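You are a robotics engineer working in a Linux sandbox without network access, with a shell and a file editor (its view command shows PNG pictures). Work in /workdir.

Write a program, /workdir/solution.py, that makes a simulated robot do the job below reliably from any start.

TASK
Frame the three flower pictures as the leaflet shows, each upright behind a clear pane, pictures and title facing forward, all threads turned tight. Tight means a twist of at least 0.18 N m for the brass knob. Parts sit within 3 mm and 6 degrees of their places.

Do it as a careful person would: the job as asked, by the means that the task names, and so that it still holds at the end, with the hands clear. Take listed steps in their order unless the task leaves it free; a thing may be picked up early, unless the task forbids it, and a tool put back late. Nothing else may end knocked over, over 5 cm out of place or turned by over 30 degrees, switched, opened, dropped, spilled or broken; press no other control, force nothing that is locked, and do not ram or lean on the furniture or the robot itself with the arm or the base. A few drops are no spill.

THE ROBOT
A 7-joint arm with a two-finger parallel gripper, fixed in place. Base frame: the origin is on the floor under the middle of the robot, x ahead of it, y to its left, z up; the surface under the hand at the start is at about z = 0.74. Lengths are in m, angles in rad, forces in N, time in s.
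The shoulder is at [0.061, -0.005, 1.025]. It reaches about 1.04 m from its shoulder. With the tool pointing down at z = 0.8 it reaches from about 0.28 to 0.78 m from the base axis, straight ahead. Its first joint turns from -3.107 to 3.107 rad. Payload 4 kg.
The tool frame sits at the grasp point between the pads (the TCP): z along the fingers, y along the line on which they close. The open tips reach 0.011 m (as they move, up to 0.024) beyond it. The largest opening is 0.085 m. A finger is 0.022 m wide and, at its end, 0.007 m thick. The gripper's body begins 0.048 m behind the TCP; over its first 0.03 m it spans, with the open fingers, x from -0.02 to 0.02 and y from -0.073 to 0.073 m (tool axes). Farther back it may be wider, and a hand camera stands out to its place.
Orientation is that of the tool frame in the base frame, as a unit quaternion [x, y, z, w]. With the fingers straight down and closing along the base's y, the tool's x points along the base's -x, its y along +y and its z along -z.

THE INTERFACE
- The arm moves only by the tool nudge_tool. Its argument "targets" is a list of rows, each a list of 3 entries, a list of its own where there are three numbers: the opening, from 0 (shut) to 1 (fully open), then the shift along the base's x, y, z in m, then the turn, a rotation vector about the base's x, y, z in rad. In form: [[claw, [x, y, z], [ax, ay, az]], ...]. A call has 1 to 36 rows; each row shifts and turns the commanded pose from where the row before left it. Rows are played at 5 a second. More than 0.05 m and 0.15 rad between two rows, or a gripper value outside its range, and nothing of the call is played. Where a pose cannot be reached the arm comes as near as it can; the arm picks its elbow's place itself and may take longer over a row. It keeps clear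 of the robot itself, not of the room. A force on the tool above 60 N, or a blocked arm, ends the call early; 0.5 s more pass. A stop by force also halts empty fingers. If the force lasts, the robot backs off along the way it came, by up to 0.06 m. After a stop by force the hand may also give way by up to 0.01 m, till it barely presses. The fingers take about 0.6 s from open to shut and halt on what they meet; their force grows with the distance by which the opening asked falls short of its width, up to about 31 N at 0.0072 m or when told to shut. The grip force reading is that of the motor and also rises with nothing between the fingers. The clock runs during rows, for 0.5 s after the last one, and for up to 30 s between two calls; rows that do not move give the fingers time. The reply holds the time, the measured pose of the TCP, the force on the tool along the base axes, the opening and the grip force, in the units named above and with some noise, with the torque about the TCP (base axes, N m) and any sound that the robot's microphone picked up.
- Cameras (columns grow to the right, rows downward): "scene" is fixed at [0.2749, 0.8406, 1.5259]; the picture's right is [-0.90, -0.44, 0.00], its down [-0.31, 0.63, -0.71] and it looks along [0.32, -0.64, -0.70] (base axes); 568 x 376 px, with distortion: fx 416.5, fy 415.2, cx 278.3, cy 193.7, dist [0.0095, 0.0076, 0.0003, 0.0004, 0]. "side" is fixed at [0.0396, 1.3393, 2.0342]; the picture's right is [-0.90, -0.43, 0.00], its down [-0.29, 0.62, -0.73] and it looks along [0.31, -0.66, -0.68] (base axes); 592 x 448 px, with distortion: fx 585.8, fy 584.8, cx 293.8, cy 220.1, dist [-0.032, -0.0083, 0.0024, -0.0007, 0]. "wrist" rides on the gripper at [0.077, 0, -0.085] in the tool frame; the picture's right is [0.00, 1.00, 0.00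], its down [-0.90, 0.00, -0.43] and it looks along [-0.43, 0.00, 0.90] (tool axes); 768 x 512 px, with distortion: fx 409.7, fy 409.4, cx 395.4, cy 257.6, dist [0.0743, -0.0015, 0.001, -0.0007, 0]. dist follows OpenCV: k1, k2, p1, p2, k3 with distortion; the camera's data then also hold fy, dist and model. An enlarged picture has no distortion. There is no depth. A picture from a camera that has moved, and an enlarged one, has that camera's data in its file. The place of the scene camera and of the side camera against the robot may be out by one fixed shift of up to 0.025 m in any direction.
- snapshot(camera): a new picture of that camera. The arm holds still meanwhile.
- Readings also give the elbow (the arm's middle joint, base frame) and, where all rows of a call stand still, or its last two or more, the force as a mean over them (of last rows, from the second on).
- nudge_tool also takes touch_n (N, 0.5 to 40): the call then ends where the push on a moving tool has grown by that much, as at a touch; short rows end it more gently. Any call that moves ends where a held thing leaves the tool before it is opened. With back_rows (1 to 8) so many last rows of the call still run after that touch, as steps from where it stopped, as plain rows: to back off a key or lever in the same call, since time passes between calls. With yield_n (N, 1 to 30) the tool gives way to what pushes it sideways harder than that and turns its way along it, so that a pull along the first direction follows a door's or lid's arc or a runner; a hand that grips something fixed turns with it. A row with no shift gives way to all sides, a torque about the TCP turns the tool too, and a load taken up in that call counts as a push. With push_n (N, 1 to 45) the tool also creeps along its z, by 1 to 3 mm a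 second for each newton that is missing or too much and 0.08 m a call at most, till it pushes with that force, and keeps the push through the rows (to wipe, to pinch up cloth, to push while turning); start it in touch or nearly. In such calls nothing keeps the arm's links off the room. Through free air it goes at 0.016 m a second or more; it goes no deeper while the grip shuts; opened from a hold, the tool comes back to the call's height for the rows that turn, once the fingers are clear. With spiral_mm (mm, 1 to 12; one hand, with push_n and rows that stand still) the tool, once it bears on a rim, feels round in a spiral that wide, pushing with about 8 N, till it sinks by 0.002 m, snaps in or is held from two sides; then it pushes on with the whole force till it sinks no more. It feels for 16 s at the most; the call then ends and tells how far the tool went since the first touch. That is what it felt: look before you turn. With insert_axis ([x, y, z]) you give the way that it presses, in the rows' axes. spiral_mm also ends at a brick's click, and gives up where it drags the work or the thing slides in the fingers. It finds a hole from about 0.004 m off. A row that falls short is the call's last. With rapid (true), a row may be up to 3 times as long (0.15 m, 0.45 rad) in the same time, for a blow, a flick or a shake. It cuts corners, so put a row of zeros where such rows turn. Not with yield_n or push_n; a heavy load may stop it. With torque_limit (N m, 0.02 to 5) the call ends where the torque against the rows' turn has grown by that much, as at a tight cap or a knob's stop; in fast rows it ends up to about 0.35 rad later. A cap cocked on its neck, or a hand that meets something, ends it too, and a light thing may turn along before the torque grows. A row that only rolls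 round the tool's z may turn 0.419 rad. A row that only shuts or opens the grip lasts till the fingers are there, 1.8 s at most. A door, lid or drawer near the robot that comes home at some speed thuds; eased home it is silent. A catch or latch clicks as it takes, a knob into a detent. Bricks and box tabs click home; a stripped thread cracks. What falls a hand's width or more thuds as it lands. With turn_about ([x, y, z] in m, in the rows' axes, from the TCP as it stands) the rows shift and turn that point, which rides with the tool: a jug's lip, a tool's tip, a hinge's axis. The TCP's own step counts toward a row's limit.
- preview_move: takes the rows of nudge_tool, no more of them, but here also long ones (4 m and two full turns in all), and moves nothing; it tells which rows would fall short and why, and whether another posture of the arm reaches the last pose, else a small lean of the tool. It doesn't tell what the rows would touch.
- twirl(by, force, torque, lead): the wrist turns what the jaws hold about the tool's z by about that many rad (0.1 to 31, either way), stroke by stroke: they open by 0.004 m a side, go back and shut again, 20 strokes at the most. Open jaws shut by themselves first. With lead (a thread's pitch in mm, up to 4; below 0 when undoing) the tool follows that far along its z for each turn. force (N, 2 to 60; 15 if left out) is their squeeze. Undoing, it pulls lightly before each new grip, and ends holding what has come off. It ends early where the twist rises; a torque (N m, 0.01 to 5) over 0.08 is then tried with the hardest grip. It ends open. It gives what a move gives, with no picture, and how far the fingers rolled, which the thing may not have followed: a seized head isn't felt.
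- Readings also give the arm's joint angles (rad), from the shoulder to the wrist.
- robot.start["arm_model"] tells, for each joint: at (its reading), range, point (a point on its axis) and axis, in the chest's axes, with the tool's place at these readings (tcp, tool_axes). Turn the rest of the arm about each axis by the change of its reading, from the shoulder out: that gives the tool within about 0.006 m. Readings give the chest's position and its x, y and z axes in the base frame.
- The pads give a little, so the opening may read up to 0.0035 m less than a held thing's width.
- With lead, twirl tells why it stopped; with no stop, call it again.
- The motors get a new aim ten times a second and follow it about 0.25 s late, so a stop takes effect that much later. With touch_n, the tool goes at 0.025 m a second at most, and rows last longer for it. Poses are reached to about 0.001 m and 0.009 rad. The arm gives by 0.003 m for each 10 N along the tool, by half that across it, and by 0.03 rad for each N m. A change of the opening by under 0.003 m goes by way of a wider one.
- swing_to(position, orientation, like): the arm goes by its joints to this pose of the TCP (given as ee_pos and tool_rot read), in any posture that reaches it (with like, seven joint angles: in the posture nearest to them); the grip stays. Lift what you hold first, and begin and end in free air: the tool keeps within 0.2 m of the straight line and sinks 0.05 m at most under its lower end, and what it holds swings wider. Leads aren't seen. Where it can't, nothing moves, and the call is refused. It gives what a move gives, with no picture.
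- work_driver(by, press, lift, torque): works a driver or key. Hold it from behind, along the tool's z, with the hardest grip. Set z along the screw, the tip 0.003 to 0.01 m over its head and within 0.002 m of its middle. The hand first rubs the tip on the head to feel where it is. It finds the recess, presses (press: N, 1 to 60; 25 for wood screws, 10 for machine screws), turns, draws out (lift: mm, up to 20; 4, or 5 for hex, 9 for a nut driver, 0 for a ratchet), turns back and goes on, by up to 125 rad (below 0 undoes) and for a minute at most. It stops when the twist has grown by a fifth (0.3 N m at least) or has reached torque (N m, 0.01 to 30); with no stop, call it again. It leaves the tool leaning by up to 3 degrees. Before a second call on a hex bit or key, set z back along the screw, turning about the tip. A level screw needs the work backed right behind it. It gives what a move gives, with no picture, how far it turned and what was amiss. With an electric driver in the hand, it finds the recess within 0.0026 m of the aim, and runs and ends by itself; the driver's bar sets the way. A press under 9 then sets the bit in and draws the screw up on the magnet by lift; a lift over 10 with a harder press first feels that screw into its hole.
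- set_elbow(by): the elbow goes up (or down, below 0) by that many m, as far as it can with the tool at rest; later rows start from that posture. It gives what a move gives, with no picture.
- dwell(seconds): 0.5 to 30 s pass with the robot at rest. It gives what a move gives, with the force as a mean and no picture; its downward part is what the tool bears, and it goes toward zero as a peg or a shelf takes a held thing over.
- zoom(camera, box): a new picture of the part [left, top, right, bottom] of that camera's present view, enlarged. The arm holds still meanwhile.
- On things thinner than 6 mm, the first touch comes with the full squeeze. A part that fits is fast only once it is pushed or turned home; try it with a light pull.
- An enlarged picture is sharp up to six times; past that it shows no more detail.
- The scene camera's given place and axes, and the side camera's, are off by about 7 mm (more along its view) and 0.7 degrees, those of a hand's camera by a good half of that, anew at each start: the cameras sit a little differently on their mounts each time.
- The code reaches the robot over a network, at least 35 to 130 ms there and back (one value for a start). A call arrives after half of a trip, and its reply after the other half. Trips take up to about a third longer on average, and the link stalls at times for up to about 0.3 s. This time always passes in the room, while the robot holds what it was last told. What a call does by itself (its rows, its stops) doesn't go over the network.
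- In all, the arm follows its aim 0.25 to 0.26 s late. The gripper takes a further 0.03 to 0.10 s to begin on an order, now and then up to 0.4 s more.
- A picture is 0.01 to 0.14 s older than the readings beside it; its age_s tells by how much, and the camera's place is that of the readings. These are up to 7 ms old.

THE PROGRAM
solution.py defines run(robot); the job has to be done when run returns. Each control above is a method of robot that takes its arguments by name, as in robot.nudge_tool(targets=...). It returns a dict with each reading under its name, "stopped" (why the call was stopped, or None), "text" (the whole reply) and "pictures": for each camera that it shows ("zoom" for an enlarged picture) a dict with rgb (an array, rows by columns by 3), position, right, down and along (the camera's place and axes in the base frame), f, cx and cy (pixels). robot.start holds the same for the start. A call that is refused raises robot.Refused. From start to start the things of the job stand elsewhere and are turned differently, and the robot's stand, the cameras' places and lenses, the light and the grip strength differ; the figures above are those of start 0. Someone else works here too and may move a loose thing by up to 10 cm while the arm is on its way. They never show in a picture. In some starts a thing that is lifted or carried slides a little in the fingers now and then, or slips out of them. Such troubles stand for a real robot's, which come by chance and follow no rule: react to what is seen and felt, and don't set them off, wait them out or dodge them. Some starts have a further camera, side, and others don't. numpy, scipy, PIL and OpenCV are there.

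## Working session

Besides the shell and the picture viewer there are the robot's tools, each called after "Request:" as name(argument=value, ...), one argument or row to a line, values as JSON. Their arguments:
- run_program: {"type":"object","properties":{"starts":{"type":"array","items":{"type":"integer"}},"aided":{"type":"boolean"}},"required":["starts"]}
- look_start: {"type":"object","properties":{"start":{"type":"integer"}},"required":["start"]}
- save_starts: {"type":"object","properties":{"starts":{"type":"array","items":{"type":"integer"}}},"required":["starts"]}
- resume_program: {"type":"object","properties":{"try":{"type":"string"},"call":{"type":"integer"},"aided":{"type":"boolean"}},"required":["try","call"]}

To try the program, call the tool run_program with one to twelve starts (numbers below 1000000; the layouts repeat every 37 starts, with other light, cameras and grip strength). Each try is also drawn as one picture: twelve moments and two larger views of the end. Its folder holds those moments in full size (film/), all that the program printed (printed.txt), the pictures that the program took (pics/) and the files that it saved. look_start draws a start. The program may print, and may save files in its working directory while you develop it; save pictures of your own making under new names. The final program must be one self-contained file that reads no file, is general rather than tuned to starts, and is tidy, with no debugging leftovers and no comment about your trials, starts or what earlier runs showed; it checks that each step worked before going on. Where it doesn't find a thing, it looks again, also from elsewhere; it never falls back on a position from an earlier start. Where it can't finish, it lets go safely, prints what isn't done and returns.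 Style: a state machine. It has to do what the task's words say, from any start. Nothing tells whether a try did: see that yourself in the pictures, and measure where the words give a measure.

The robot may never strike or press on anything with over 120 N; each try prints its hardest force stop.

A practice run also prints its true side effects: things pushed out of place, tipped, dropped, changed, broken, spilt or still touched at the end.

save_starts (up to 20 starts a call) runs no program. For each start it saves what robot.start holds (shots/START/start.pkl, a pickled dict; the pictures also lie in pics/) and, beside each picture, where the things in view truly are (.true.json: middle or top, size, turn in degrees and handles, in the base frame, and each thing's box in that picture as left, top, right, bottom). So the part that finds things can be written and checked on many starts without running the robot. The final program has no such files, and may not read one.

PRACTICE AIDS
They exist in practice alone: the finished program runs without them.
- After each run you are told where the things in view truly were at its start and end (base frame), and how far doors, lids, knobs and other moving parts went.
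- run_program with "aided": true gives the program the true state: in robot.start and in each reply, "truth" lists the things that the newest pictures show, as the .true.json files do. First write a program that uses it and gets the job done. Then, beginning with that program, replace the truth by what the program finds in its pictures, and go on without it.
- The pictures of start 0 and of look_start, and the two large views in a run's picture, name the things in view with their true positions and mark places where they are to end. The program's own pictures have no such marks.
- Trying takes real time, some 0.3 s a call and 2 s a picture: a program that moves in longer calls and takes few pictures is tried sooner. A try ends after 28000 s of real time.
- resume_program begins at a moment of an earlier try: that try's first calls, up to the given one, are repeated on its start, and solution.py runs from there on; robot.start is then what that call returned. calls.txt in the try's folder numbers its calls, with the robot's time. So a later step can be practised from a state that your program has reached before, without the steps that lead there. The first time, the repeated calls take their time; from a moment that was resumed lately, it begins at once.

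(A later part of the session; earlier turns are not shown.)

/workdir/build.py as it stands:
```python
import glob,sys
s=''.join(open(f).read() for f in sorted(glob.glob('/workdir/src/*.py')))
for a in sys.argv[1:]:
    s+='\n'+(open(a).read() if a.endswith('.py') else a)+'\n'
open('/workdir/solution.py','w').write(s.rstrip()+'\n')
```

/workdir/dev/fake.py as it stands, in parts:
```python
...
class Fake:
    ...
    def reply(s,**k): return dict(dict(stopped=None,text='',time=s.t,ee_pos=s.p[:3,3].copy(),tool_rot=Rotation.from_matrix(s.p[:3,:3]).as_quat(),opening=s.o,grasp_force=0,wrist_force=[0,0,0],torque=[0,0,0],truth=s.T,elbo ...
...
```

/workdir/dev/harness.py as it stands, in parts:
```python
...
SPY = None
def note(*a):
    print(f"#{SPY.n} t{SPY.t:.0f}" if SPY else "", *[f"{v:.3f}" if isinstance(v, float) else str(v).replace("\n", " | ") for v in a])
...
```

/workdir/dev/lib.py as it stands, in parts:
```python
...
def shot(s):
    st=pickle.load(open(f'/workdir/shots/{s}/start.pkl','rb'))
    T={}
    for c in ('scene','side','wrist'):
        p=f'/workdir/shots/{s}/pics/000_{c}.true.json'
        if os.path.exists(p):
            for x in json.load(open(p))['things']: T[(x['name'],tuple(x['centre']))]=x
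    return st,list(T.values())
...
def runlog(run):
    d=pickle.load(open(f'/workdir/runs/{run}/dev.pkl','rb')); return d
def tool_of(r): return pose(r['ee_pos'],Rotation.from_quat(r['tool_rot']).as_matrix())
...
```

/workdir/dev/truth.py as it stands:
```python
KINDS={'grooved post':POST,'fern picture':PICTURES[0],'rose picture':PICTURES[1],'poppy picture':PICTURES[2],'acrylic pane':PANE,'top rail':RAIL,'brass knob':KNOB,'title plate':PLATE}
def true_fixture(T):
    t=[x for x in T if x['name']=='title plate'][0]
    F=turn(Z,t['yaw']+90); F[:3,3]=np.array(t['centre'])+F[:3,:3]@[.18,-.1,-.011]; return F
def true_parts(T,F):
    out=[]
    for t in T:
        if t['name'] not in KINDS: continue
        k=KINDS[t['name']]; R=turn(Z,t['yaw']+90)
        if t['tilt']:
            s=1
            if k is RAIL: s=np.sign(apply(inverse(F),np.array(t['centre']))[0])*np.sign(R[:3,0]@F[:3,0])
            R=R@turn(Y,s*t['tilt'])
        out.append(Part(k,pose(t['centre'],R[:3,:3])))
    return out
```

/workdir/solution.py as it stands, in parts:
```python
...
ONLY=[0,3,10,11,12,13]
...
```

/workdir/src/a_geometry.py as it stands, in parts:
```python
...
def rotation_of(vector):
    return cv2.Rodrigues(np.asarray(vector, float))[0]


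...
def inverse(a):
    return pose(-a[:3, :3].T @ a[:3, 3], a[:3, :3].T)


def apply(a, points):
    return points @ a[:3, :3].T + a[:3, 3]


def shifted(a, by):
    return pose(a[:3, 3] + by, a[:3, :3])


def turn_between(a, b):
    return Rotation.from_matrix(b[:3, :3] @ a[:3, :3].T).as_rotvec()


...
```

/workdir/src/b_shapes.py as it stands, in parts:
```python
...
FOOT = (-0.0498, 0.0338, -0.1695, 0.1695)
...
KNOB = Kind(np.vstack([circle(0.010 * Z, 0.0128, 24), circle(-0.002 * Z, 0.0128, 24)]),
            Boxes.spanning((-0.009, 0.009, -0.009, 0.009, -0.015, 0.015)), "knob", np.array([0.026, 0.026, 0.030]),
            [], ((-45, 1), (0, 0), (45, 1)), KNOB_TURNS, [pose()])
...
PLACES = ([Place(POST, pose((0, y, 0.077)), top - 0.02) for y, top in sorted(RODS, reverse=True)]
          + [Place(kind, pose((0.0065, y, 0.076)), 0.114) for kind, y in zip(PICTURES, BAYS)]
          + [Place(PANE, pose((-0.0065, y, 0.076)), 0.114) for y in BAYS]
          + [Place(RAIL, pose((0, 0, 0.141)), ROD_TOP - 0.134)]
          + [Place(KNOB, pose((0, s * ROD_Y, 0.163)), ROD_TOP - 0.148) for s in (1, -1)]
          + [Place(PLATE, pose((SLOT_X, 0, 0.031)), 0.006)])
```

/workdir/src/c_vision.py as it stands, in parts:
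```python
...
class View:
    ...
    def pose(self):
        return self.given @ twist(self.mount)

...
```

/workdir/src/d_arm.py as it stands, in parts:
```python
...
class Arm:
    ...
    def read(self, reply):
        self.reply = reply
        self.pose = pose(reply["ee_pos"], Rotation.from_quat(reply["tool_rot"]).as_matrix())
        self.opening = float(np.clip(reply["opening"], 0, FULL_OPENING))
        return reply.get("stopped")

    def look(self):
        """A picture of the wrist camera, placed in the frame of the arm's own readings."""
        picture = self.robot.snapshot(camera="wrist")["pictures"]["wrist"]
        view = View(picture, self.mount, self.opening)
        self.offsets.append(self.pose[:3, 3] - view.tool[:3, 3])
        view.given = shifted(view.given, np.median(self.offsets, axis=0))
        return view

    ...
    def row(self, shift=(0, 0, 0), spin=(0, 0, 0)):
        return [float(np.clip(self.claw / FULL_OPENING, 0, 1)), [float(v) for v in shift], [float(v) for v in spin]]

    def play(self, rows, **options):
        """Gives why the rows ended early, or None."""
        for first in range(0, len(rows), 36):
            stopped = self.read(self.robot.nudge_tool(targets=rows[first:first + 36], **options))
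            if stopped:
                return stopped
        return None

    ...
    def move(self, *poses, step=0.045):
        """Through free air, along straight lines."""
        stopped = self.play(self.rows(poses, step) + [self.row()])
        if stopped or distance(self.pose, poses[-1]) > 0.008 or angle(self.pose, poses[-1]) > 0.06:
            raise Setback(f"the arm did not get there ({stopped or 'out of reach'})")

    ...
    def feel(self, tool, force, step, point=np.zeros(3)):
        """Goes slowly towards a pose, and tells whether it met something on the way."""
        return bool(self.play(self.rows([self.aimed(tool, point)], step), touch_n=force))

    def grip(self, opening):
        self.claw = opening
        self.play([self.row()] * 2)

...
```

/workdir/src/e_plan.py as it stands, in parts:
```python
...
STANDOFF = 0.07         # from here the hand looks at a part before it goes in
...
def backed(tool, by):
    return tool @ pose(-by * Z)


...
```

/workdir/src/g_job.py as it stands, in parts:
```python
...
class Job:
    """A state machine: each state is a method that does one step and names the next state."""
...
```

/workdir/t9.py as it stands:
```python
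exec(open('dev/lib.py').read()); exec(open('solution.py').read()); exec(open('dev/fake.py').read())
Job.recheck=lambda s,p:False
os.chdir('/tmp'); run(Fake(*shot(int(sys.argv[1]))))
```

```bash
cd /workdir; grep -n "plan knob" runs/011_start0/printed.txt | head; awk '/plan knob/{f=1} f' runs/011_start0/printed.txt | cut -c1-200 | head -170
```

```text
81:#112 t170 plan knob [-0.242 -0.088  0.003] to [0.    0.144 0.163] tilt 25 cost 0.283 fall 0.000
163:#275 t529 plan knob [ 0.119 -0.145  0.003] to [-0.106  0.021  0.015] tilt 15 cost 1.500 fall 0.000
177:#293 t553 plan knob [-0.106  0.021  0.015] to [ 0.    -0.144  0.163] tilt 0 cost 0.000 fall 0.000
#112 t170 plan knob [-0.242 -0.088  0.003] to [0.    0.144 0.163] tilt 25 cost 0.283 fall 0.000
#112 t170 == approach [-0.147, 0.923, -0.101, 1.164, -0.918, 1.318, 2.021]
#115 t176 seen 0.702 [0.0 -0.2 -0.0 | -0 0 0]
#115 t176 == grasp [0.236, 0.813, -0.113, 1.454, -0.115, 1.271, 2.728]
#118 t180 at grasp [0.8 -0.4 0.9 | -0 0 2] [0.8, -0.7, -0.2]
#119 t181 gripped 0.025 30.500 [0.8 -0.2 0.7 | 0 0 -0] [-0.5, 0.1, 0.5]
#120 t181 held first 0.861 [-0.1 -0.0 -0.2 | 0 -5 0] end [-0.3 -0.1 0.2 | -2 4 -0] 0.025
#121 t182 == carry [0.255, 0.824, -0.124, 1.58, -0.122, 1.131, 2.719]
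#123 t190 == put [0.871, 0.836, 0.583, 1.037, -0.513, 0.944, 0.199]
#124 t190 held hover 0.889 [-0.2 -0.1 -0.1 | -0 -4 0] end [-0.3 -0.1 0.1 | -2 4 -0] 0.025
#126 t192 over [ 0.2 -1.  14.7] [ 1. -4.  9.] [0.1, 0.3, -1.6] [0.04, -0.03, 0.01]
#126 t192 == experiment [0.871, 0.845, 0.571, 1.07, -0.518, 0.902, 0.209]
#127 t194 touch knob [-0.   0.2  6.3] yaw 0 F [-0.6, -1.0, 0.4] T [0.01, 0.04, 0.05] o 0.0255 30.600 stopped in row 7: the force on the tool changed by as much as was asked; the commanded pose now lie
#127 t194 time: 193.8 | ee_pos: [0.666, 0.4195, 0.937] | tool_rot: [0.942, 0.256, 0.211, -0.056] | wrist_force: [-0.6, -1.0, 0.4] | torque: [0.01, 0.04, 0.05] | opening: 0.0255 | grasp_force: 30.6 | j
#128 t194    truth [([0.665, 0.419, 0.921], 150.0, 0)]
#128 t194 phi -4.618
#129 t196 back knob [-0.1  1.4  6.9] yaw 65 F [-2.0, 0.8, -1.1] T [-0.01, 0.05, -0.34] o 0.0255 30.500  
#130 t196    truth [([0.665, 0.419, 0.921], 153.0, 0)]
#131 t198 s0.0 knob [0.4 1.5 6.9] yaw 25 F [1.4, 6.0, 1.3] T [0.17, 0.1, 0.0] o 0.0255 30.700  
#132 t200 s0.1 knob [0.9 0.4 6.8] yaw -15 F [1.4, 4.8, 1.3] T [-0.01, -0.06, -0.03] o 0.0255 30.200  
#133 t201 s0.2 knob [ 0.6 -0.5  6.6] yaw -55 F [0.6, 3.6, 3.2] T [0.13, 0.02, 0.01] o 0.0255 30.200  
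#134 t203 open knob [ 0.6 -0.5  6.5] yaw -55 F [0.8, 0.7, 0.0] T [0.0, -0.04, -0.01] o 0.0360 0.000  
#135 t203    truth [([0.665, 0.419, 0.921], 35.0, 0)]
#137 t208 shut knob [-0.6 -1.5  0.4] yaw 64 F [2.0, 0.1, 0.8] T [0.02, 0.02, 0.01] o 0.0257 31.200  
#138 t209 s1.0 knob [-0.2 -1.6  1.3] yaw 24 F [-0.7, -1.8, -8.0] T [0.1, -0.02, -0.01] o 0.0257 30.600  
#139 t211 s1.1 knob [-0.3  1.1  5. ] yaw -16 F [0.7, -1.9, -8.3] T [0.15, 0.16, 0.05] o 0.0257 30.700  
#140 t212 s1.2 knob [-0.   3.   4.4] yaw -56 F [-0.6, 2.4, -6.9] T [0.11, -0.01, 0.0] o 0.0257 31.000  
#141 t214 open knob [-0.1  2.3  5.3] yaw -56 F [-1.4, 0.8, -0.7] T [-0.04, -0.05, 0.04] o 0.0364 0.000  
#142 t214    truth [([0.667, 0.423, 0.92], -86.0, 0)]
#144 t219 shut knob [ 1.1 -2.6  6.9] yaw 65 F [2.0, 2.5, 0.9] T [-0.05, 0.03, -0.04] o 0.0258 30.800  
#145 t223 s2 knob [-4.6  7.6  6.3] yaw -55 F [-3.6, 5.8, 6.9] T [-0.06, -0.04, 0.06] o 0.0258 30.900  
#146 t225 open knob [-4.5  7.1  6.2] yaw -55 F [0.1, -0.5, 0.1] T [-0.02, -0.02, -0.02] o 0.0360 0.000  
#147 t225    truth [([0.667, 0.423, 0.92], 174.0, 0)]
#149 t230 shut knob [ 2.6 -6.3  1.9] yaw 64 F [-2.7, -1.0, 0.5] T [0.0, -0.01, -0.01] o 0.0251 4.800  
#150 t233 s3 knob [-0.7  6.2  5.3] yaw -54 F [1.3, 7.9, -1.6] T [0.06, 0.05, 0.06] o 0.0254 5.400  
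#153 t241 shut knob [ 1.5 -7.8  7.8] yaw 63 F [-2.5, -0.9, 1.2] T [0.01, 0.05, 0.03] o 0.0260 6.000  
#154 t244 s4 knob [-0.5  6.3  4.5] yaw -54 F [0.4, 7.7, -0.4] T [0.05, 0.05, 0.07] o 0.0253 5.800  
#155 t246 open knob [-0.5  6.1  4.5] yaw -54 F [0.2, 0.3, 0.4] T [-0.01, 0.0, -0.04] o 0.0358 0.100  
#156 t246    truth [([0.67, 0.423, 0.92], 95.0, 0)]
#158 t251 shut knob [ 2.  -5.8  6.4] yaw 64 F [0.7, 0.2, 1.4] T [-0.01, -0.02, -0.01] o 0.0255 6.200  
#159 t254 s5 knob [-3.   7.1  5.2] yaw -54 F [1.3, 8.4, 0.0] T [0.08, 0.06, 0.06] o 0.0255 6.400  
#162 t261 shut knob [ 0.5 -7.3  7. ] yaw 63 F [-2.3, -1.1, 2.4] T [0.02, 0.0, 0.01] o 0.0258 6.500  
#163 t264 s6 knob [-0.5  7.3  4.2] yaw -55 F [-0.2, 8.1, 0.7] T [0.08, 0.08, 0.04] o 0.0253 6.300  
#167 t274 s7 knob [0.  6.4 5.8] yaw -54 F [1.3, 8.8, 0.3] T [0.03, 0.01, 0.09] o 0.0252 6.200  
#171 t285 s8 knob [-0.8  6.7  5.9] yaw -54 F [-0.3, 6.7, -0.7] T [0.06, 0.01, 0.06] o 0.0256 6.700  
#172 t286 open knob [-1.3  6.8  5.2] yaw -54 F [0.2, -0.7, -0.1] T [-0.01, -0.05, -0.01] o 0.0359 0.100  
#173 t286    truth [([0.671, 0.423, 0.919], -85.0, 0)]
#176 t295 s9 knob [-3.6  7.3  4.6] yaw -54 F [0.1, 7.6, 1.6] T [0.1, 0.04, 0.07] o 0.0254 6.200  
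#180 t305 s10 knob [-1.9  7.2  3.8] yaw -54 F [0.1, 7.1, -1.5] T [0.0, 0.05, 0.05] o 0.0255 6.100  
#184 t315 s11 knob [-1.3  6.6  5. ] yaw -54 F [1.0, 8.5, -0.2] T [0.1, 0.06, 0.08] o 0.0255 6.300  
#188 t326 s12 knob [-0.3  6.4  4.8] yaw -54 F [0.8, 6.8, 0.4] T [-0.02, 0.06, 0.04] o 0.0257 6.100  
#189 t328 open knob [0.1 6.1 4.8] yaw -54 F [0.5, -0.4, -0.1] T [0.01, -0.01, 0.02] o 0.0358 0.100  
#190 t328    truth [([0.671, 0.423, 0.919], 60.0, 0)]
#193 t336 s13 knob [-2.7  7.3  3.8] yaw -53 F [1.9, 8.3, -0.3] T [0.06, 0.05, 0.08] o 0.0255 6.600  
#197 t346 s14 knob [-0.5  7.2  3.3] yaw -54 F [1.7, 7.1, 0.5] T [0.03, 0.09, 0.05] o 0.0252 6.400  
#201 t356 s15 knob [-0.9  6.7  5.1] yaw -54 F [0.7, 8.8, -0.1] T [0.13, -0.01, 0.09] o 0.0255 6.600  
#205 t366 s16 knob [-0.8  6.6  4.4] yaw -55 F [0.5, 7.9, -1.0] T [0.02, 0.01, 0.04] o 0.0255 5.400  
#206 t368 open knob [-0.3  6.1  4.8] yaw -55 F [-1.3, 0.2, 0.4] T [0.01, -0.02, 0.0] o 0.0360 0.100  
#207 t368    truth [([0.671, 0.423, 0.918], -139.0, 0)]
#210 t377 s17 knob [-5.3  7.5  4.1] yaw -53 F [0.8, 8.2, -0.1] T [0.06, 0.01, 0.11] o 0.0256 6.200  
#214 t387 s18 knob [-0.7  5.9  2.6] yaw -54 F [2.1, 7.5, -0.6] T [0.08, 0.05, 0.09] o 0.0254 5.900  
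#218 t397 s19 knob [-1.1  6.2  3.4] yaw -54 F [0.3, 7.2, -0.5] T [0.04, 0.1, 0.04] o 0.0254 6.300  
#222 t407 s20 knob [-2.9  6.7  3.5] yaw -54 F [0.3, 8.3, 0.2] T [0.06, 0.01, 0.07] o 0.0256 6.500  
#223 t409 open knob [-2.8  7.   3.2] yaw -54 F [-0.4, -0.4, 0.4] T [0.01, -0.03, -0.01] o 0.0361 0.000  
#224 t409    truth [([0.669, 0.423, 0.917], -49.0, 0)]
#227 t417 s21 knob [-0.3  6.1  3.5] yaw -54 F [0.2, 8.0, -2.0] T [0.08, -0.09, 0.1] o 0.0258 6.300  
#231 t428 s22 knob [-2.   6.3  2.5] yaw -54 F [2.0, 8.8, 0.5] T [0.09, 0.01, 0.09] o 0.0257 6.000  
#235 t438 s23 knob [-0.1  6.9  1.2] yaw -54 F [0.8, 9.0, -0.4] T [0.13, 0.01, 0.11] o 0.0257 6.400  
#239 t448 s24 knob [-0.8  7.3  1.4] yaw -54 F [1.2, 7.7, -0.1] T [0.02, 0.0, 0.09] o 0.0256 6.200  
#240 t450 open knob [-0.6  7.4  1.3] yaw -54 F [-0.8, 0.6, 0.6] T [-0.02, 0.01, -0.01] o 0.0361 0.100  
#241 t450    truth [([0.672, 0.423, 0.917], 113.0, 0)]
#244 t458 s25 knob [0.2 6.5 1. ] yaw -55 F [0.5, 6.7, 0.1] T [0.0, 0.02, 0.04] o 0.0256 5.700  
#248 t468 s26 knob [-1.1  7.4  1.9] yaw -55 F [0.7, 8.3, -0.4] T [0.07, 0.03, 0.04] o 0.0255 6.200  
#252 t478 s27 knob [0.6 6.7 3.1] yaw -55 F [2.0, 8.1, 0.5] T [0.1, 0.06, 0.1] o 0.0253 6.200  
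#256 t489 s28 knob [-1.5  6.1  3.4] yaw -54 F [1.1, 8.1, 0.0] T [0.04, 0.06, 0.1] o 0.0255 6.100  
#257 t491 open knob [-1.4  7.   2. ] yaw -54 F [0.7, 0.4, -0.8] T [0.0, 0.0, -0.01] o 0.0360 0.100  
#258 t491    truth [([0.67, 0.423, 0.916], -67.0, 0)]
#261 t500 s29 knob [-0.4  6.6  2.4] yaw -54 F [2.0, 8.5, 0.0] T [0.03, 0.03, 0.13] o 0.0254 6.500  
#265 t510 s30 knob [-1.6  6.   1.3] yaw -55 F [0.9, 8.0, 0.1] T [0.05, 0.07, 0.07] o 0.0255 6.200  
#269 t520 s31 knob [-3.1  6.4  1.2] yaw -54 F [0.9, 8.2, 1.3] T [0.15, 0.05, 0.08] o 0.0256 6.300  
#274 t528    truth [([0.668, 0.422, 0.916], 174.0, 0)]
#275 t529 == choose [0.276, 1.019, -0.529, 0.531, 0.065, 1.442, 1.101]
#275 t529 plan knob [ 0.119 -0.145  0.003] to [-0.106  0.021  0.015] tilt 15 cost 1.500 fall 0.000
#275 t529 == approach [0.276, 1.019, -0.529, 0.531, 0.065, 1.442, 1.101]
#278 t534 seen 0.707 [0.1 0.1 -0.0 | 0 -0 0]
#278 t534 == grasp [0.213, 0.979, 0.019, 0.977, 0.058, 0.93, -0.267]
#281 t538 at grasp [-1.5 -0.0 0.4 | 1 1 -1] [-0.6, -1.0, 0.1]
#282 t539 gripped 0.025 31.000 [-1.4 0.2 0.5 | -1 1 -1] [-0.3, 0.1, 0.8]
#283 t539 held first 0.889 [-0.7 -0.1 0.2 | -0 0 0] end [-0.3 0.6 -0.4 | -0 -0 -0] 0.025
#284 t541 == carry [0.208, 1.068, 0.021, 0.925, 0.054, 0.895, -0.262]
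#286 t547 == put [0.136, 0.929, -0.485, 1.353, 0.162, 0.878, 1.299]
#287 t547 held hover 0.968 [-0.7 0.0 0.2 | 0 1 0] end [-0.3 0.5 -0.4 | -1 -1 0] 0.025
#289 t549 over [-0.7 -0.1  3.3] [-1. -2. -1.] [0.5, 0.8, -0.9] [0.04, 0.01, -0.01]
#290 t550 seat True [-1.1  0.2  0.6] [-1. -2. -1.] [-0.3, 0.6, 0.4] [-0.02, -0.03, 0.02]
#293 t553 put 0.643 [1.1 0.4 -0.3 | -0 0 0]
#293 t553 == choose [0.087, 0.853, -0.511, 1.354, 0.147, 0.958, 1.318]
#293 t553 plan knob [-0.106  0.021  0.015] to [ 0.    -0.144  0.163] tilt 0 cost 0.000 fall 0.000
#293 t553 == approach [0.087, 0.853, -0.511, 1.354, 0.147, 0.958, 1.318]
#296 t555 seen 0.789 [-1.3 -0.2 -0.0 | 0 0 -0]
#296 t555 == grasp [0.36, 0.846, -0.353, 1.251, 0.297, 1.098, 1.096]
#299 t559 at grasp [1.5 -0.1 0.5 | 5 -4 -2] [-0.1, -0.2, -0.2]
#300 t561 gripped 0.026 30.700 [1.6 0.1 0.3 | 5 -4 -2] [-0.1, -0.4, -0.6]
#301 t561 held first 0.750 [-1.2 0.0 -0.2 | -0 -1 -0] end [-0.6 1.0 0.2 | 1 1 0] 0.026
#302 t562 == carry [0.36, 0.897, -0.34, 1.29, 0.316, 1.011, 1.086]
#304 t570 == put [0.346, 0.831, 0.333, 0.894, -0.243, 1.454, -1.131]
#305 t570 held hover 0.750 [-1.5 -0.0 -0.6 | -0 -2 0] end [-0.7 1.3 0.7 | 2 1 -0] 0.026
#307 t572 over [-1.5 -1.1 13.9] [-7.  0.  2.] [-0.4, 0.4, -0.9] [-0.01, 0.02, -0.03]
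#307 t572 == experiment [0.342, 0.834, 0.332, 0.93, -0.243, 1.414, -1.121]
#308 t574 touch knob [ 0.2 -2.1 10.1] yaw 0 F [-0.2, 0.2, 1.1] T [0.02, -0.02, -0.04] o 0.0258 30.600 stopped in row 6: the force on the tool changed by as much as was asked; the commanded pose now li
#308 t574 time: 573.8 | ee_pos: [0.6662, 0.1275, 0.9408] | tool_rot: [0.866, -0.499, 0.0, 0.003] | wrist_force: [-0.2, 0.2, 1.1] | torque: [0.02, -0.02, -0.04] | opening: 0.0258 | grasp_force: 30.6 | 
#309 t574    truth [([0.665, 0.129, 0.925], -90.0, 1)]
#310 t591 twirl knob [ 1.2 -1.8 10.3] yaw -52 F [0.0, 0.2, 0.0] T [0.05, -0.01, 0.0] o 0.0387 0.100  
#310 t591 time: 590.6 | ee_pos: [0.6658, 0.1276, 0.941] | tool_rot: [-0.559, 0.829, -0.001, 0.001] | wrist_force: [0.0, 0.2, 0.0] | mean force: [0.05, -0.06, -0.09] | torque: [0.05, -0.01, 0.0] | open
#311 t591    truth [([0.664, 0.123, 0.915], 85.0, 0)]
#312 t662 twirl knob [ 4.2  3.7 12.8] yaw -103 F [-0.4, -0.3, -1.7] T [-0.01, 0.03, -0.03] o 0.0387 0.000  
#312 t662 time: 661.6 | ee_pos: [0.6679, 0.134, 0.9435] | tool_rot: [-0.148, 0.989, 0.002, 0.001] | wrist_force: [-0.4, -0.3, -1.7] | mean force: [0.4, -0.19, 0.2] | torque: [-0.01, 0.03, -0.03] | ope
#313 t662    truth [([0.67, 0.131, 0.915], -47.0, 0)]
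#314 t731 twirl knob [-10.5  10.1  16.1] yaw -104 F [-0.7, -1.0, -0.2] T [-0.01, -0.01, 0.01] o 0.0387 0.000  
#314 t731 time: 731.0 | ee_pos: [0.6534, 0.1405, 0.9468] | tool_rot: [-0.141, 0.99, 0.001, -0.006] | wrist_force: [-0.7, -1.0, -0.2] | mean force: [0.03, 0.4, 0.07] | torque: [-0.01, -0.01, 0.01] | op
#315 t731    truth [([0.657, 0.144, 0.915], -99.0, 0)]
#316 t786 twirl knob [-6.4 15.4 23.4] yaw 76 F [0.0, -0.3, 0.1] T [0.02, -0.01, 0.03] o 0.0002 22.300 the grip shut on nothing 
#316 t786 time: 786.2 | ee_pos: [0.6604, 0.1466, 0.9541] | tool_rot: [0.99, 0.139, -0.004, 0.001] | wrist_force: [0.0, -0.3, 0.1] | mean force: [-0.25, -0.58, 0.89] | torque: [0.02, -0.01, 0.03] | ope
#317 t786    truth [([0.659, 0.15, 0.915], 79.0, 0)]
#319 t788    truth [([0.651, 0.167, 0.912], 35.0, 72)]
#320 t789 == choose [0.223, 0.82, -0.061, 0.686, 0.045, 1.644, 0.017]
#320 t789 plan title plate [-0.18   0.1    0.011] to [-0.038  0.     0.031] tilt 20 cost 0.632 fall 0.004
#320 t789 == approach [0.223, 0.82, -0.061, 0.686, 0.045, 1.644, 0.017]
#323 t793 seen 0.775 [-0.1 -0.3 0.0 | 0 -0 -1]
#323 t793 == grasp [1.03, 0.644, 0.195, 1.728, 0.278, 0.576, -1.105]
#326 t797 at grasp [1.6 -2.6 -1.4 | -4 -5 -2] [0.5, -0.2, -0.1]
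#327 t799 gripped 0.070 31.100 [1.8 -0.8 -1.7 | -13 -7 3] [0.4, -3.0, 1.3]
#328 t799 held first 0.926 [-0.0 0.0 0.5 | 0 -20 -1] end [-0.2 -0.0 -0.4 | 0 20 1] 0.070
#329 t800 == carry [0.991, 0.738, 0.192, 1.672, 0.269, 0.531, -1.082]
#331 t803 == put [0.569, 0.778, 0.058, 1.48, 0.232, 0.6, -0.709]
#332 t803 held hover 0.000 [-0.0 0.0 -0.0 | 0 -0 -0] end [0.0 0.0 -0.0 | 0 0 -0] 0.070
#334 t805 over [-0.8 -1.   9. ] [ 1.  2. -4.] [-0.9, -0.7, -0.5] [-0.01, -0.01, 0.01]
#335 t807 seat True [-0.6 -0.3  6.5] [ 0. -0. -2.] [0.7, -0.2, 0.8] [-0.07, -0.04, -0.01]
#338 t809 put 0.629 [-0.3 0.9 0.1 | 0 0 10]
#338 t809 == choose [0.599, 0.675, 0.063, 1.527, 0.225, 0.66, -0.717]
```

View /workdir/runs/011_start0/film.png

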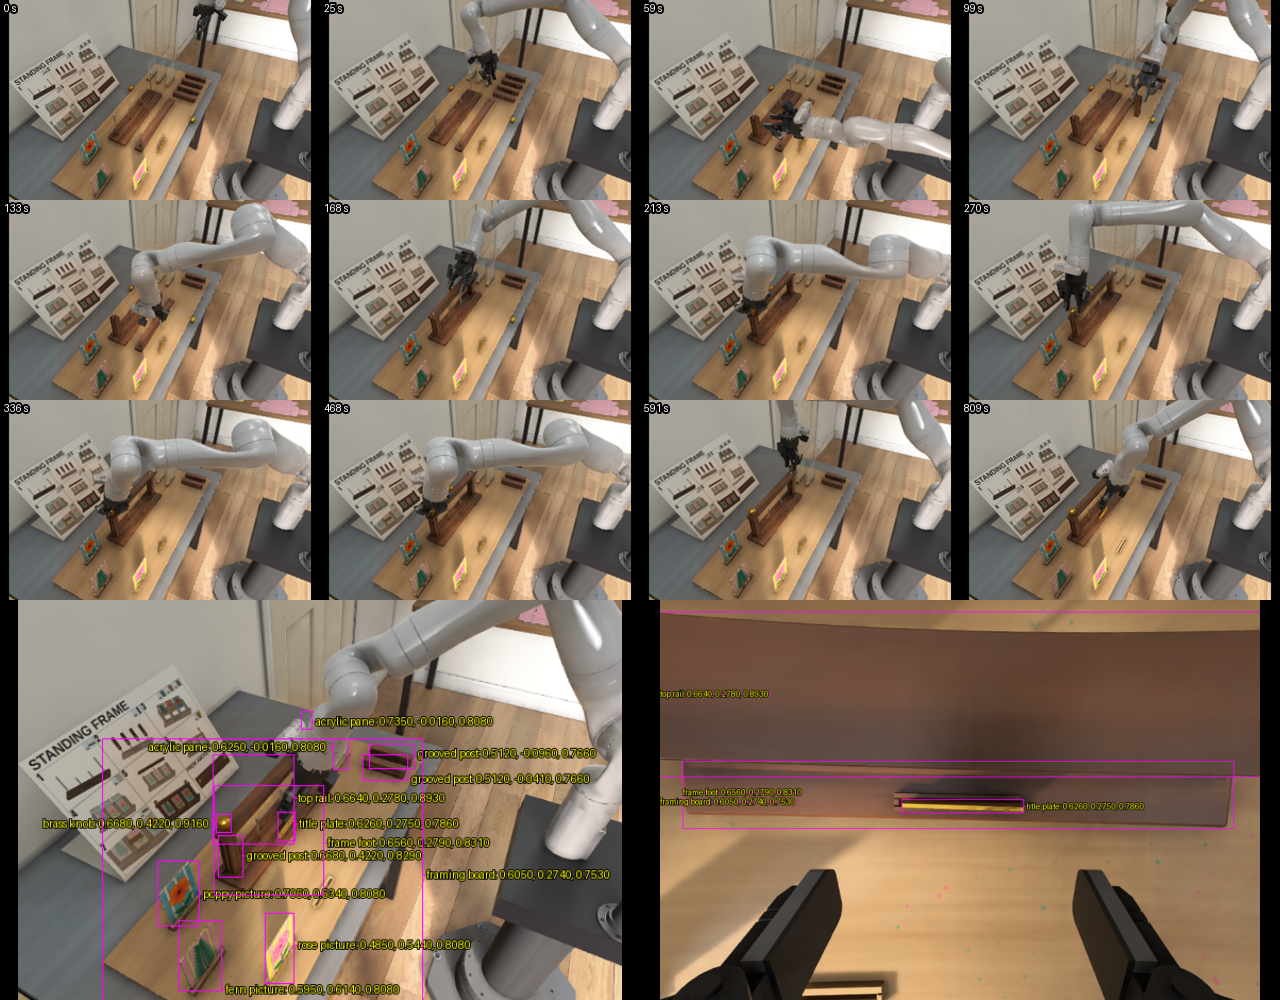

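```bash
cd /workdir
cat > t12.py <<'EOF'
exec(open('dev/lib.py').read())
d=runlog(sys.argv[1]); lo,hi=map(int,sys.argv[2:4])
C=None
for n,name,kw,r in d['log']:
    if 'ee_pos' not in r: continue
    M=tool_of(r)
    if name=='nudge_tool' and C is not None and not r['stopped']:
        for c,s,w in kw['targets']: C=pose(C[:3,3]+s,rotation_of(w)@C[:3,:3])
    else: C=M.copy()
    if lo<=n<=hi: print(n,len(kw.get('targets',[])),((M[:3,3]-C[:3,3])*1e3).round(1),(turn_between(C,M)*1e3).round(),np.array(r['joint angles']),r['wrist_force'],r['opening'],'STOP' if r['stopped'] else '')
EOF
python t12.py 011_start0 123 165
cat > t13.py <<'EOF'
exec(open('dev/lib.py').read())
class R: pass
for s in range(20):
    st,T=shot(s); r=R(); r.start=st; arm=Arm(r); F=true_fixture(T); out=[]
    for y in (.144,-.144):
        P=apply(F,np.array([0,y,.175]))-arm.shoulder; D=np.hypot(*P[:2]); L=arm.hand_length+.0165
        th=next(t for t in range(40) if np.hypot(D-L*np.sin(np.radians(t)),P[2]+L*np.cos(np.radians(t)))<arm.upper_arm+arm.forearm-.012)
        out+=[round(D,3),th]
    print(s,out,end=' | ')
EOF
python t13.py
```

```text
123 33 [-1.3  0.  -0.4] [-1. -6.  2.] [ 0.871  0.836  0.583  1.037 -0.513  0.944  0.199] [-0.2, 0.3, -0.2] 0.0255 
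125 2 [-2.2  0.2 -0. ] [ 0. -6.  4.] [ 0.874  0.84   0.578  1.059 -0.515  0.92   0.202] [0.1, 0.8, -0.5] 0.0255 
126 2 [-2.  -0.7  0.7] [ 0. -6.  4.] [ 0.871  0.845  0.571  1.07  -0.518  0.902  0.209] [0.1, 0.3, -1.6] 0.0255 
127 9 [0. 0. 0.] [0. 0. 0.] [ 0.871  0.853  0.565  1.08  -0.52   0.885  0.211] [-0.6, -1.0, 0.4] 0.0255 STOP
129 9 [-0.   1.4  0.6] [-1.  1. -6.] [ 0.466  1.059  0.105  0.548 -0.506  1.403  1.283] [-2.0, 0.8, -1.1] 0.0255 
131 5 [0.4 2.8 1.6] [ 8. -1.  2.] [ 0.67   0.85   0.326  1.023 -0.546  0.949  0.709] [1.4, 6.0, 1.3] 0.0255 
132 5 [1.3 3.1 2.9] [10. -6.  0.] [ 0.953  0.895  0.672  1.031 -0.464  0.93  -0.138] [1.4, 4.8, 1.3] 0.0255 
133 5 [1.9 2.5 4.4] [10. -6.  6.] [ 0.981  1.119  0.932  0.592 -0.459  1.382 -0.97 ] [0.6, 3.6, 3.2] 0.0255 
134 2 [1.9 2.5 4.3] [10. -6.  4.] [ 0.981  1.121  0.93   0.592 -0.457  1.382 -0.972] [0.8, 0.7, 0.0] 0.036 
136 15 [ 0.6  1.2 -0.1] [-5. -4.  0.] [ 0.464  1.028  0.077  0.634 -0.476  1.332  1.295] [0.1, 0.4, -0.1] 0.036 
137 2 [ 1.1  1.1 -0.4] [-4. -2. -2.] [ 0.463  1.03   0.079  0.632 -0.478  1.333  1.295] [2.0, 0.1, 0.8] 0.0257 
138 5 [ 1.  -0.5 -3.8] [-4.  6. -5.] [ 0.665  0.85   0.309  1.033 -0.518  0.935  0.672] [-0.7, -1.8, -8.0] 0.0257 
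139 5 [ 0.7  0.5 -3.1] [ 7.  7. -3.] [ 0.953  0.895  0.658  1.03  -0.44   0.929 -0.176] [0.7, -1.9, -8.3] 0.0257 
140 5 [ 0.6  3.5 -2.6] [ 6.  2. -2.] [ 0.972  1.136  0.913  0.545 -0.431  1.412 -1.019] [-0.6, 2.4, -6.9] 0.0257 
141 2 [ 0.5  2.8 -1.7] [ 3.  0. -3.] [ 0.972  1.136  0.913  0.545 -0.429  1.412 -1.019] [-1.4, 0.8, -0.7] 0.0364 
143 16 [ 0.7 -0.1  0.3] [-3. -5. -4.] [ 0.447  1.049  0.052  0.576 -0.461  1.381  1.299] [-0.8, -0.1, -0.2] 0.0364 
144 2 [1.6 0.2 1.3] [-3.  1. -4.] [ 0.447  1.059  0.052  0.55  -0.463  1.4    1.288] [2.0, 2.5, 0.9] 0.0258 
145 16 [-3.   7.7  3.7] [10.  2.  7.] [ 0.991  1.115  0.904  0.595 -0.431  1.374 -0.988] [-3.6, 5.8, 6.9] 0.0258 
146 2 [-2.9  7.3  3.6] [8. 2. 6.] [ 0.991  1.114  0.904  0.597 -0.429  1.372 -0.988] [0.1, -0.5, 0.1] 0.036 
148 15 [0.7 1.4 0.2] [-5. -1. -1.] [ 0.442  1.04   0.042  0.609 -0.452  1.344  1.279] [0.0, -0.1, 1.0] 0.036 
149 2 [-0.4  0.9  0. ] [-4. -0. -1.] [ 0.442  1.038  0.042  0.611 -0.452  1.346  1.281] [-2.7, -1.0, 0.5] 0.0251 
150 15 [-1.1  6.9 -0.2] [11.  1.  4.] [ 0.977  1.108  0.859  0.592 -0.389  1.361 -0.997] [1.3, 7.9, -1.6] 0.0254 
151 2 [-1.1  8.4 -2.4] [11.  1.  2.] [ 0.976  1.114  0.855  0.586 -0.387  1.361 -1.002] [0.2, 0.2, -0.3] 0.0363 
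152 15 [1.6 0.4 0.3] [-2. -2. -7.] [ 0.428  1.023  0.     0.628 -0.414  1.33   1.267] [-0.3, 0.1, 0.0] 0.0363 
153 2 [ 0.2  0.6 -0.1] [-4.  1. -4.] [ 0.428  1.026  0.     0.621 -0.414  1.339  1.265] [-2.5, -0.9, 1.2] 0.026 
154 15 [-0.3  6.8 -1.1] [9. 3. 3.] [ 0.967  1.107  0.822  0.583 -0.356  1.363 -1.002] [0.4, 7.7, -0.4] 0.0253 
155 2 [-0.3  6.6 -1.1] [8. 3. 1.] [ 0.967  1.108  0.82   0.581 -0.354  1.363 -1.002] [0.2, 0.3, 0.4] 0.0358 
157 15 [ 0.5  0.3 -0.4] [-6. -3. -8.] [ 0.417  1.031 -0.047  0.616 -0.372  1.335  1.258] [-0.1, 0.9, -0.1] 0.0358 
158 2 [ 1.5  0.8 -0.2] [-6. -3. -8.] [ 0.419  1.035 -0.047  0.607 -0.372  1.34   1.257] [0.7, 0.2, 1.4] 0.0255 
159 15 [-1.5  7.8 -0.5] [10.  2.  2.] [ 0.974  1.089  0.789  0.621 -0.321  1.332 -1.005] [1.3, 8.4, 0.0] 0.0255 
160 2 [-1.5  8.  -0.5] [10.  2.  2.] [ 0.974  1.089  0.789  0.618 -0.319  1.333 -1.007] [-0.2, -0.2, 0.4] 0.0362 
161 15 [0.5 0.9 0.4] [ 1. -4. -8.] [ 0.407  1.023 -0.08   0.639 -0.346  1.309  1.241] [0.0, 0.4, -0.9] 0.0362 
162 2 [-1.   0.6  1. ] [-3.  9. -5.] [ 0.407  1.031 -0.079  0.618 -0.346  1.333  1.234] [-2.3, -1.1, 2.4] 0.0258 
163 15 [-1.4  7.9 -0.3] [9. 2. 4.] [ 0.946  1.114  0.764  0.543 -0.298  1.389 -1.04 ] [-0.2, 8.1, 0.7] 0.0253 
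164 2 [-1.3  7.7 -0.1] [9. 2. 2.] [ 0.944  1.115  0.763  0.538 -0.298  1.391 -1.042] [-0.7, 0.4, -1.0] 0.0361 
165 15 [ 1.6  1.  -1. ] [-4. -5. -8.] [ 0.398  1.044 -0.117  0.604 -0.309  1.332  1.25 ] [0.0, 0.6, 0.0] 0.0361 
0 [np.float64(0.736), 9, np.float64(0.619), 0] | 1 [np.float64(0.604), 0, np.float64(0.481), 0] | 2 [np.float64(0.656), 0, np.float64(0.522), 0] | 3 [np.float64(0.736), 9, np.float64(0.619), 0] | 4 [np.float64(0.727), 7, np.float64(0.584), 0] | 5 [np.float64(0.752), 12, np.float64(0.66), 0] | 6 [np.float64(0.656), 0, np.float64(0.522), 0] | 7 [np.float64(0.727), 7, np.float64(0.584), 0] | 8 [np.float64(0.656), 0, np.float64(0.522), 0] | 9 [np.float64(0.695), 2, np.float64(0.57), 0] | 10 [np.float64(0.626), 0, np.float64(0.512), 0] | 11 [np.float64(0.736), 9, np.float64(0.619), 0] | 12 [np.float64(0.709), 4, np.float64(0.61), 0] | 13 [np.float64(0.736), 9, np.float64(0.619), 0] | 14 [np.float64(0.667), 0, np.float64(0.561), 0] | 15 [np.float64(0.709), 4, np.float64(0.61), 0] | 16 [np.float64(0.656), 0, np.float64(0.522), 0] | 17 [np.float64(0.656), 0, np.float64(0.522), 0] | 18 [np.float64(0.625), 0, np.float64(0.511), 0] | 19 [np.float64(0.689), 1, np.float64(0.537), 0] | 
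```

```bash
cd /workdir && cat > dev/k2.py <<'EOF'
ALL=list(PLACES); PLACES[:]=[ALL[i] for i in ONLY]
KNOB.tilts=((14,0),(16,0))
_put=Job.put
def put(self):
    s=_put(self); return 'experiment' if s=='done' else s
Job.put=put
def experiment(self):
    arm,t=self.arm,self.transfer
    K=t.target.copy(); head=apply(self.held,0.006*Z)
    def show(tag):
        note(tag,'head',((apply(arm.pose,head)-K[:3,3]-0.006*Z)*1e3).round(1),'F',arm.reply['wrist_force'],'T',arm.reply['torque'],'o %.4f'%arm.opening,arm.reply['grasp_force'],np.array(arm.reply['joint angles']).round(2),(arm.reply['stopped'] or '')[:60])
    def truth():
        v=arm.look(); x=[x for x in SPY.truth if x['name']=='brass knob' and np.linalg.norm(x['centre']-K[:3,3])<.05]
        note('   truth',[((np.array(x['centre'])-K[:3,3])*1e3,x.get('yaw'),x.get('tilt')) for x in x]); return x[0]['centre'][2]-K[2,3] if x else None
    tool=K@inverse(self.held); end=apply(self.held,-0.015*Z)
    arm.feel(shifted(tool,0.002*Z),3,0.0015,end); show('touch'); note(head)
    h=truth(); W=arm.opening
    axis=arm.pose[:3,2].copy()
    def roll(by,**o):
        n=int(np.ceil(abs(by)/0.4)); return arm.play([arm.row(spin=axis*by/n)]*n,**o)
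    q7=lambda: arm.reply['joint angles'][6]
    for cycle in range(5):
        arm.grip(W-0.0012); show('shut')
        o=[{},{},dict(yield_n=2),dict(torque_limit=0.08),dict(torque_limit=0.08)][cycle]
        total=q7()+2.4; parts=max(1,round(total/1.2)) if cycle<3 else 1
        for i in range(parts): roll(total/parts,**o); show(f'fwd{cycle}')
        arm.grip(W+0.012); show('open'); h=truth()
        if h is None: return 'done'
        total=q7()-2.4; parts=4 if cycle<1 else 1
        for i in range(parts): roll(total/parts); show(f'back{cycle}')
        arm.play([arm.row(shift=-0.0008*Z)])
    arm.read(SPY.twirl(by=28,force=10,torque=0.26,lead=1.0)); show('twirl'); note(arm.reply['text'][-200:]); h=truth()
    arm.grip(0.04)
    arm.move(backed(arm.pose, STANDOFF), step=0.025)
    k=[p for p in self.parts if p.kind is KNOB and p is not t.part][0]
    return 'done'
Job.experiment=experiment
_grasp=Job.grasp
EOF
python build.py dev/truth.py dev/harness.py dev/run1.py "ONLY=[11]" dev/k2.py "RESUME=None" && timeout 300 python t9.py 5 2>&1 | tail -8 | cut -c1-200
```

```text
#61 t58 at grasp [-0.0 -0.0 0.0 | -0 -0 0] [0, 0, 0]
#62 t59 gripped 0.000 0 [-0.0 -0.0 0.0 | -0 -0 0] [0, 0, 0]
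#64 t61 SETBACK the grip missed
Traceback (most recent call last):
  File "<string>", line 1043, in run
  File "<string>", line 897, in grasp
Setback: the grip missed
```

Request:
run_program(
  starts=[5],
  aided=true,
)

```text
start 5: the program ran to its end; ended at 197 s after 75 calls; force stops 0; side effects: none; picture: runs/012_start5/film.png
truly, at the start (base frame, m): grooved post middle [0.562, 0.02, 0.766], turned -90.0 degrees; grooved post middle [0.562, -0.035, 0.766], turned -90.0 degrees; grooved post middle [0.562, -0.09, 0.766], turned -90.0 degrees; grooved post middle [0.562, -0.145, 0.766], turned -90.0 degrees; fern picture middle [0.645, 0.565, 0.808], turned -90.0 degrees; acrylic pane middle [0.675, -0.065, 0.808], turned -90.0 degrees; rose picture middle [0.535, 0.495, 0.808], turned -90.0 degrees; acrylic pane middle [0.73, -0.065, 0.808], turned -90.0 degrees; poppy picture middle [0.755, 0.485, 0.808], turned -90.0 degrees; acrylic pane middle [0.785, -0.065, 0.808], turned -90.0 degrees; top rail middle [0.61, 0.225, 0.759], turned -90.0 degrees; title plate middle [0.535, 0.325, 0.763], turned -90.0 degrees; brass knob middle [0.7, 0.008, 0.767], turned 128.0 degrees; brass knob middle [0.517, 0.236, 0.767], turned -112.0 degrees; framing board middle [0.655, 0.225, 0.753], turned -90.0 degrees; frame foot middle [0.707, 0.225, 0.831], turned -90.0 degrees
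truly, at the end (base frame, m): grooved post middle [0.562, 0.02, 0.766], turned -90.0 degrees; grooved post middle [0.562, -0.035, 0.766], turned -90.0 degrees; grooved post middle [0.562, -0.09, 0.766], turned -90.0 degrees; grooved post middle [0.562, -0.145, 0.766], turned -90.0 degrees; fern picture middle [0.645, 0.565, 0.808], turned -90.0 degrees; acrylic pane middle [0.675, -0.065, 0.808], turned -90.0 degrees; rose picture middle [0.535, 0.495, 0.808], turned -90.0 degrees; acrylic pane middle [0.73, -0.065, 0.808], turned -90.0 degrees; poppy picture middle [0.755, 0.485, 0.808], turned -90.0 degrees; acrylic pane middle [0.785, -0.065, 0.808], turned -90.0 degrees; top rail middle [0.61, 0.225, 0.759], turned -90.0 degrees; title plate middle [0.535, 0.325, 0.763], turned -90.0 degrees; brass knob middle [0.7, 0.008, 0.767], turned 128.0 degrees; brass knob middle [0.715, 0.37, 0.916], turned -86.0 degrees; frame foot middle [0.707, 0.226, 0.831], turned -90.0 degrees; framing board middle [0.655, 0.225, 0.753], turned -90.0 degrees
 1.92] 
#52 t68 fwd2 head [0.4 0.2 4.5] F [0.1, 0.0, 0.0] T [0.01, 0.0, -0.04] o 0.0271 12.000 [ 0.38  1.07 -0.58  0.56  0.55  1.35  0.89] 
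#53 t70 fwd2 head [0.2 0.3 4.4] F [-0.2, 0.0, 0.1] T [-0.02, 0.0, 0.01] o 0.0257 7.800 [ 0.4   1.03 -0.42  0.59  0.39  1.3  -0.14] 
#54 t72 fwd2 head [0.3 0.4 4.5] F [1.0, 0.6, 0.6] T [-0.12, 0.06, -0.04] o 0.0271 12.200 [ 0.45  1.01 -0.24  0.61  0.22  1.27 -1.18] 
#55 t74 fwd2 head [0.4 0.6 4.4] F [-0.7, -0.1, 0.1] T [-0.02, 0.0, 0.0] o 0.0271 11.400 [ 0.5   0.99 -0.05  0.64  0.05  1.24 -2.2 ] 
#56 t76 open head [ 0.2 -0.1  5. ] F [-0.1, -0.1, 0.8] T [0.02, 0.01, -0.01] o 0.0383 0.100 [ 0.5   0.98 -0.05  0.65  0.05  1.24 -2.2 ] 
#57 t76    truth [(array([ 0.068, -0.292,  4.834]), 5.0, 0)]
#58 t81 back2 head [-0.  -0.3  5.2] F [0.1, 0.2, 0.2] T [-0.04, 0.01, 0.02] o 0.0383 0.100 [ 0.31  1.12 -0.94  0.58  0.89  1.4   2.15] 
#60 t82 shut head [1.1 0.1 4.8] F [0.3, -1.0, 1.5] T [0.02, 0.01, 0.02] o 0.0272 8.000 [ 0.32  1.12 -0.94  0.58  0.89  1.4   2.15] 
#61 t91 fwd3 head [0.3 0.6 3.8] F [-2.5, -0.4, 1.1] T [0.01, -0.01, -0.02] o 0.0272 11.700 [ 0.76  1.06  0.94  0.68 -0.86  1.36 -1.85] 
#62 t93 open head [0.4 0.6 4.2] F [0.1, 0.0, 0.1] T [0.01, -0.03, 0.01] o 0.0382 0.200 [ 0.76  1.06  0.93  0.67 -0.86  1.36 -1.85] 
#63 t93    truth [(array([ 0.068, -0.292,  3.834]), 101.0, 0)]
#64 t98 back3 head [ 0.1 -0.3  4. ] F [0.3, 0.8, -1.1] T [-0.01, 0.01, -0.01] o 0.0382 0.000 [ 0.35  1.08 -0.73  0.58  0.7   1.35  1.9 ] 
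#66 t99 shut head [0.1 0.3 4. ] F [0.8, 1.8, 0.7] T [0.05, -0.04, 0.01] o 0.0268 8.300 [ 0.35  1.08 -0.73  0.59  0.69  1.35  1.9 ] 
#67 t108 fwd4 head [0.4 0.4 3.2] F [-1.8, -0.9, -0.7] T [0.03, -0.04, -0.03] o 0.0268 11.600 [ 0.74  1.05  0.85  0.67 -0.77  1.34 -1.92] 
#68 t110 open head [0.3 0.5 4.1] F [0.8, 0.2, -0.1] T [0.01, -0.04, -0.01] o 0.0384 0.100 [ 0.74  1.05  0.85  0.67 -0.77  1.34 -1.93] 
#69 t110    truth [(array([ 0.068, -0.292,  3.834]), -143.0, 0)]
#70 t115 back4 head [ 0.1 -0.4  3.3] F [-0.6, -1.0, 0.5] T [-0.01, 0.01, 0.04] o 0.0384 0.100 [ 0.32  1.1  -0.86  0.59  0.81  1.37  1.9 ] 
#72 t194 twirl head [0.9 1.3 5. ] F [0.1, -0.4, -0.2] T [0.03, 0.02, -0.02] o 0.0397 0.000 [ 0.53  1.    0.04  0.59 -0.03  1.29 -1.13] 
#72 t194 2, 0.59, -0.026, 1.286, -1.126] | elbow: [0.37, 0.1759, 1.2517] | chest position: [-0.0001, 0.0001, 1.0249] | chest axes: [[1.0, 0.0, 0.0], [0.0, 1.0, 0.0], [0.0, 0.0, 1.0]] | fingers rolled: 9.564 | strokes: 9
#73 t194    truth [(array([0.068, 0.708, 1.834]), -86.0, 0)]
```

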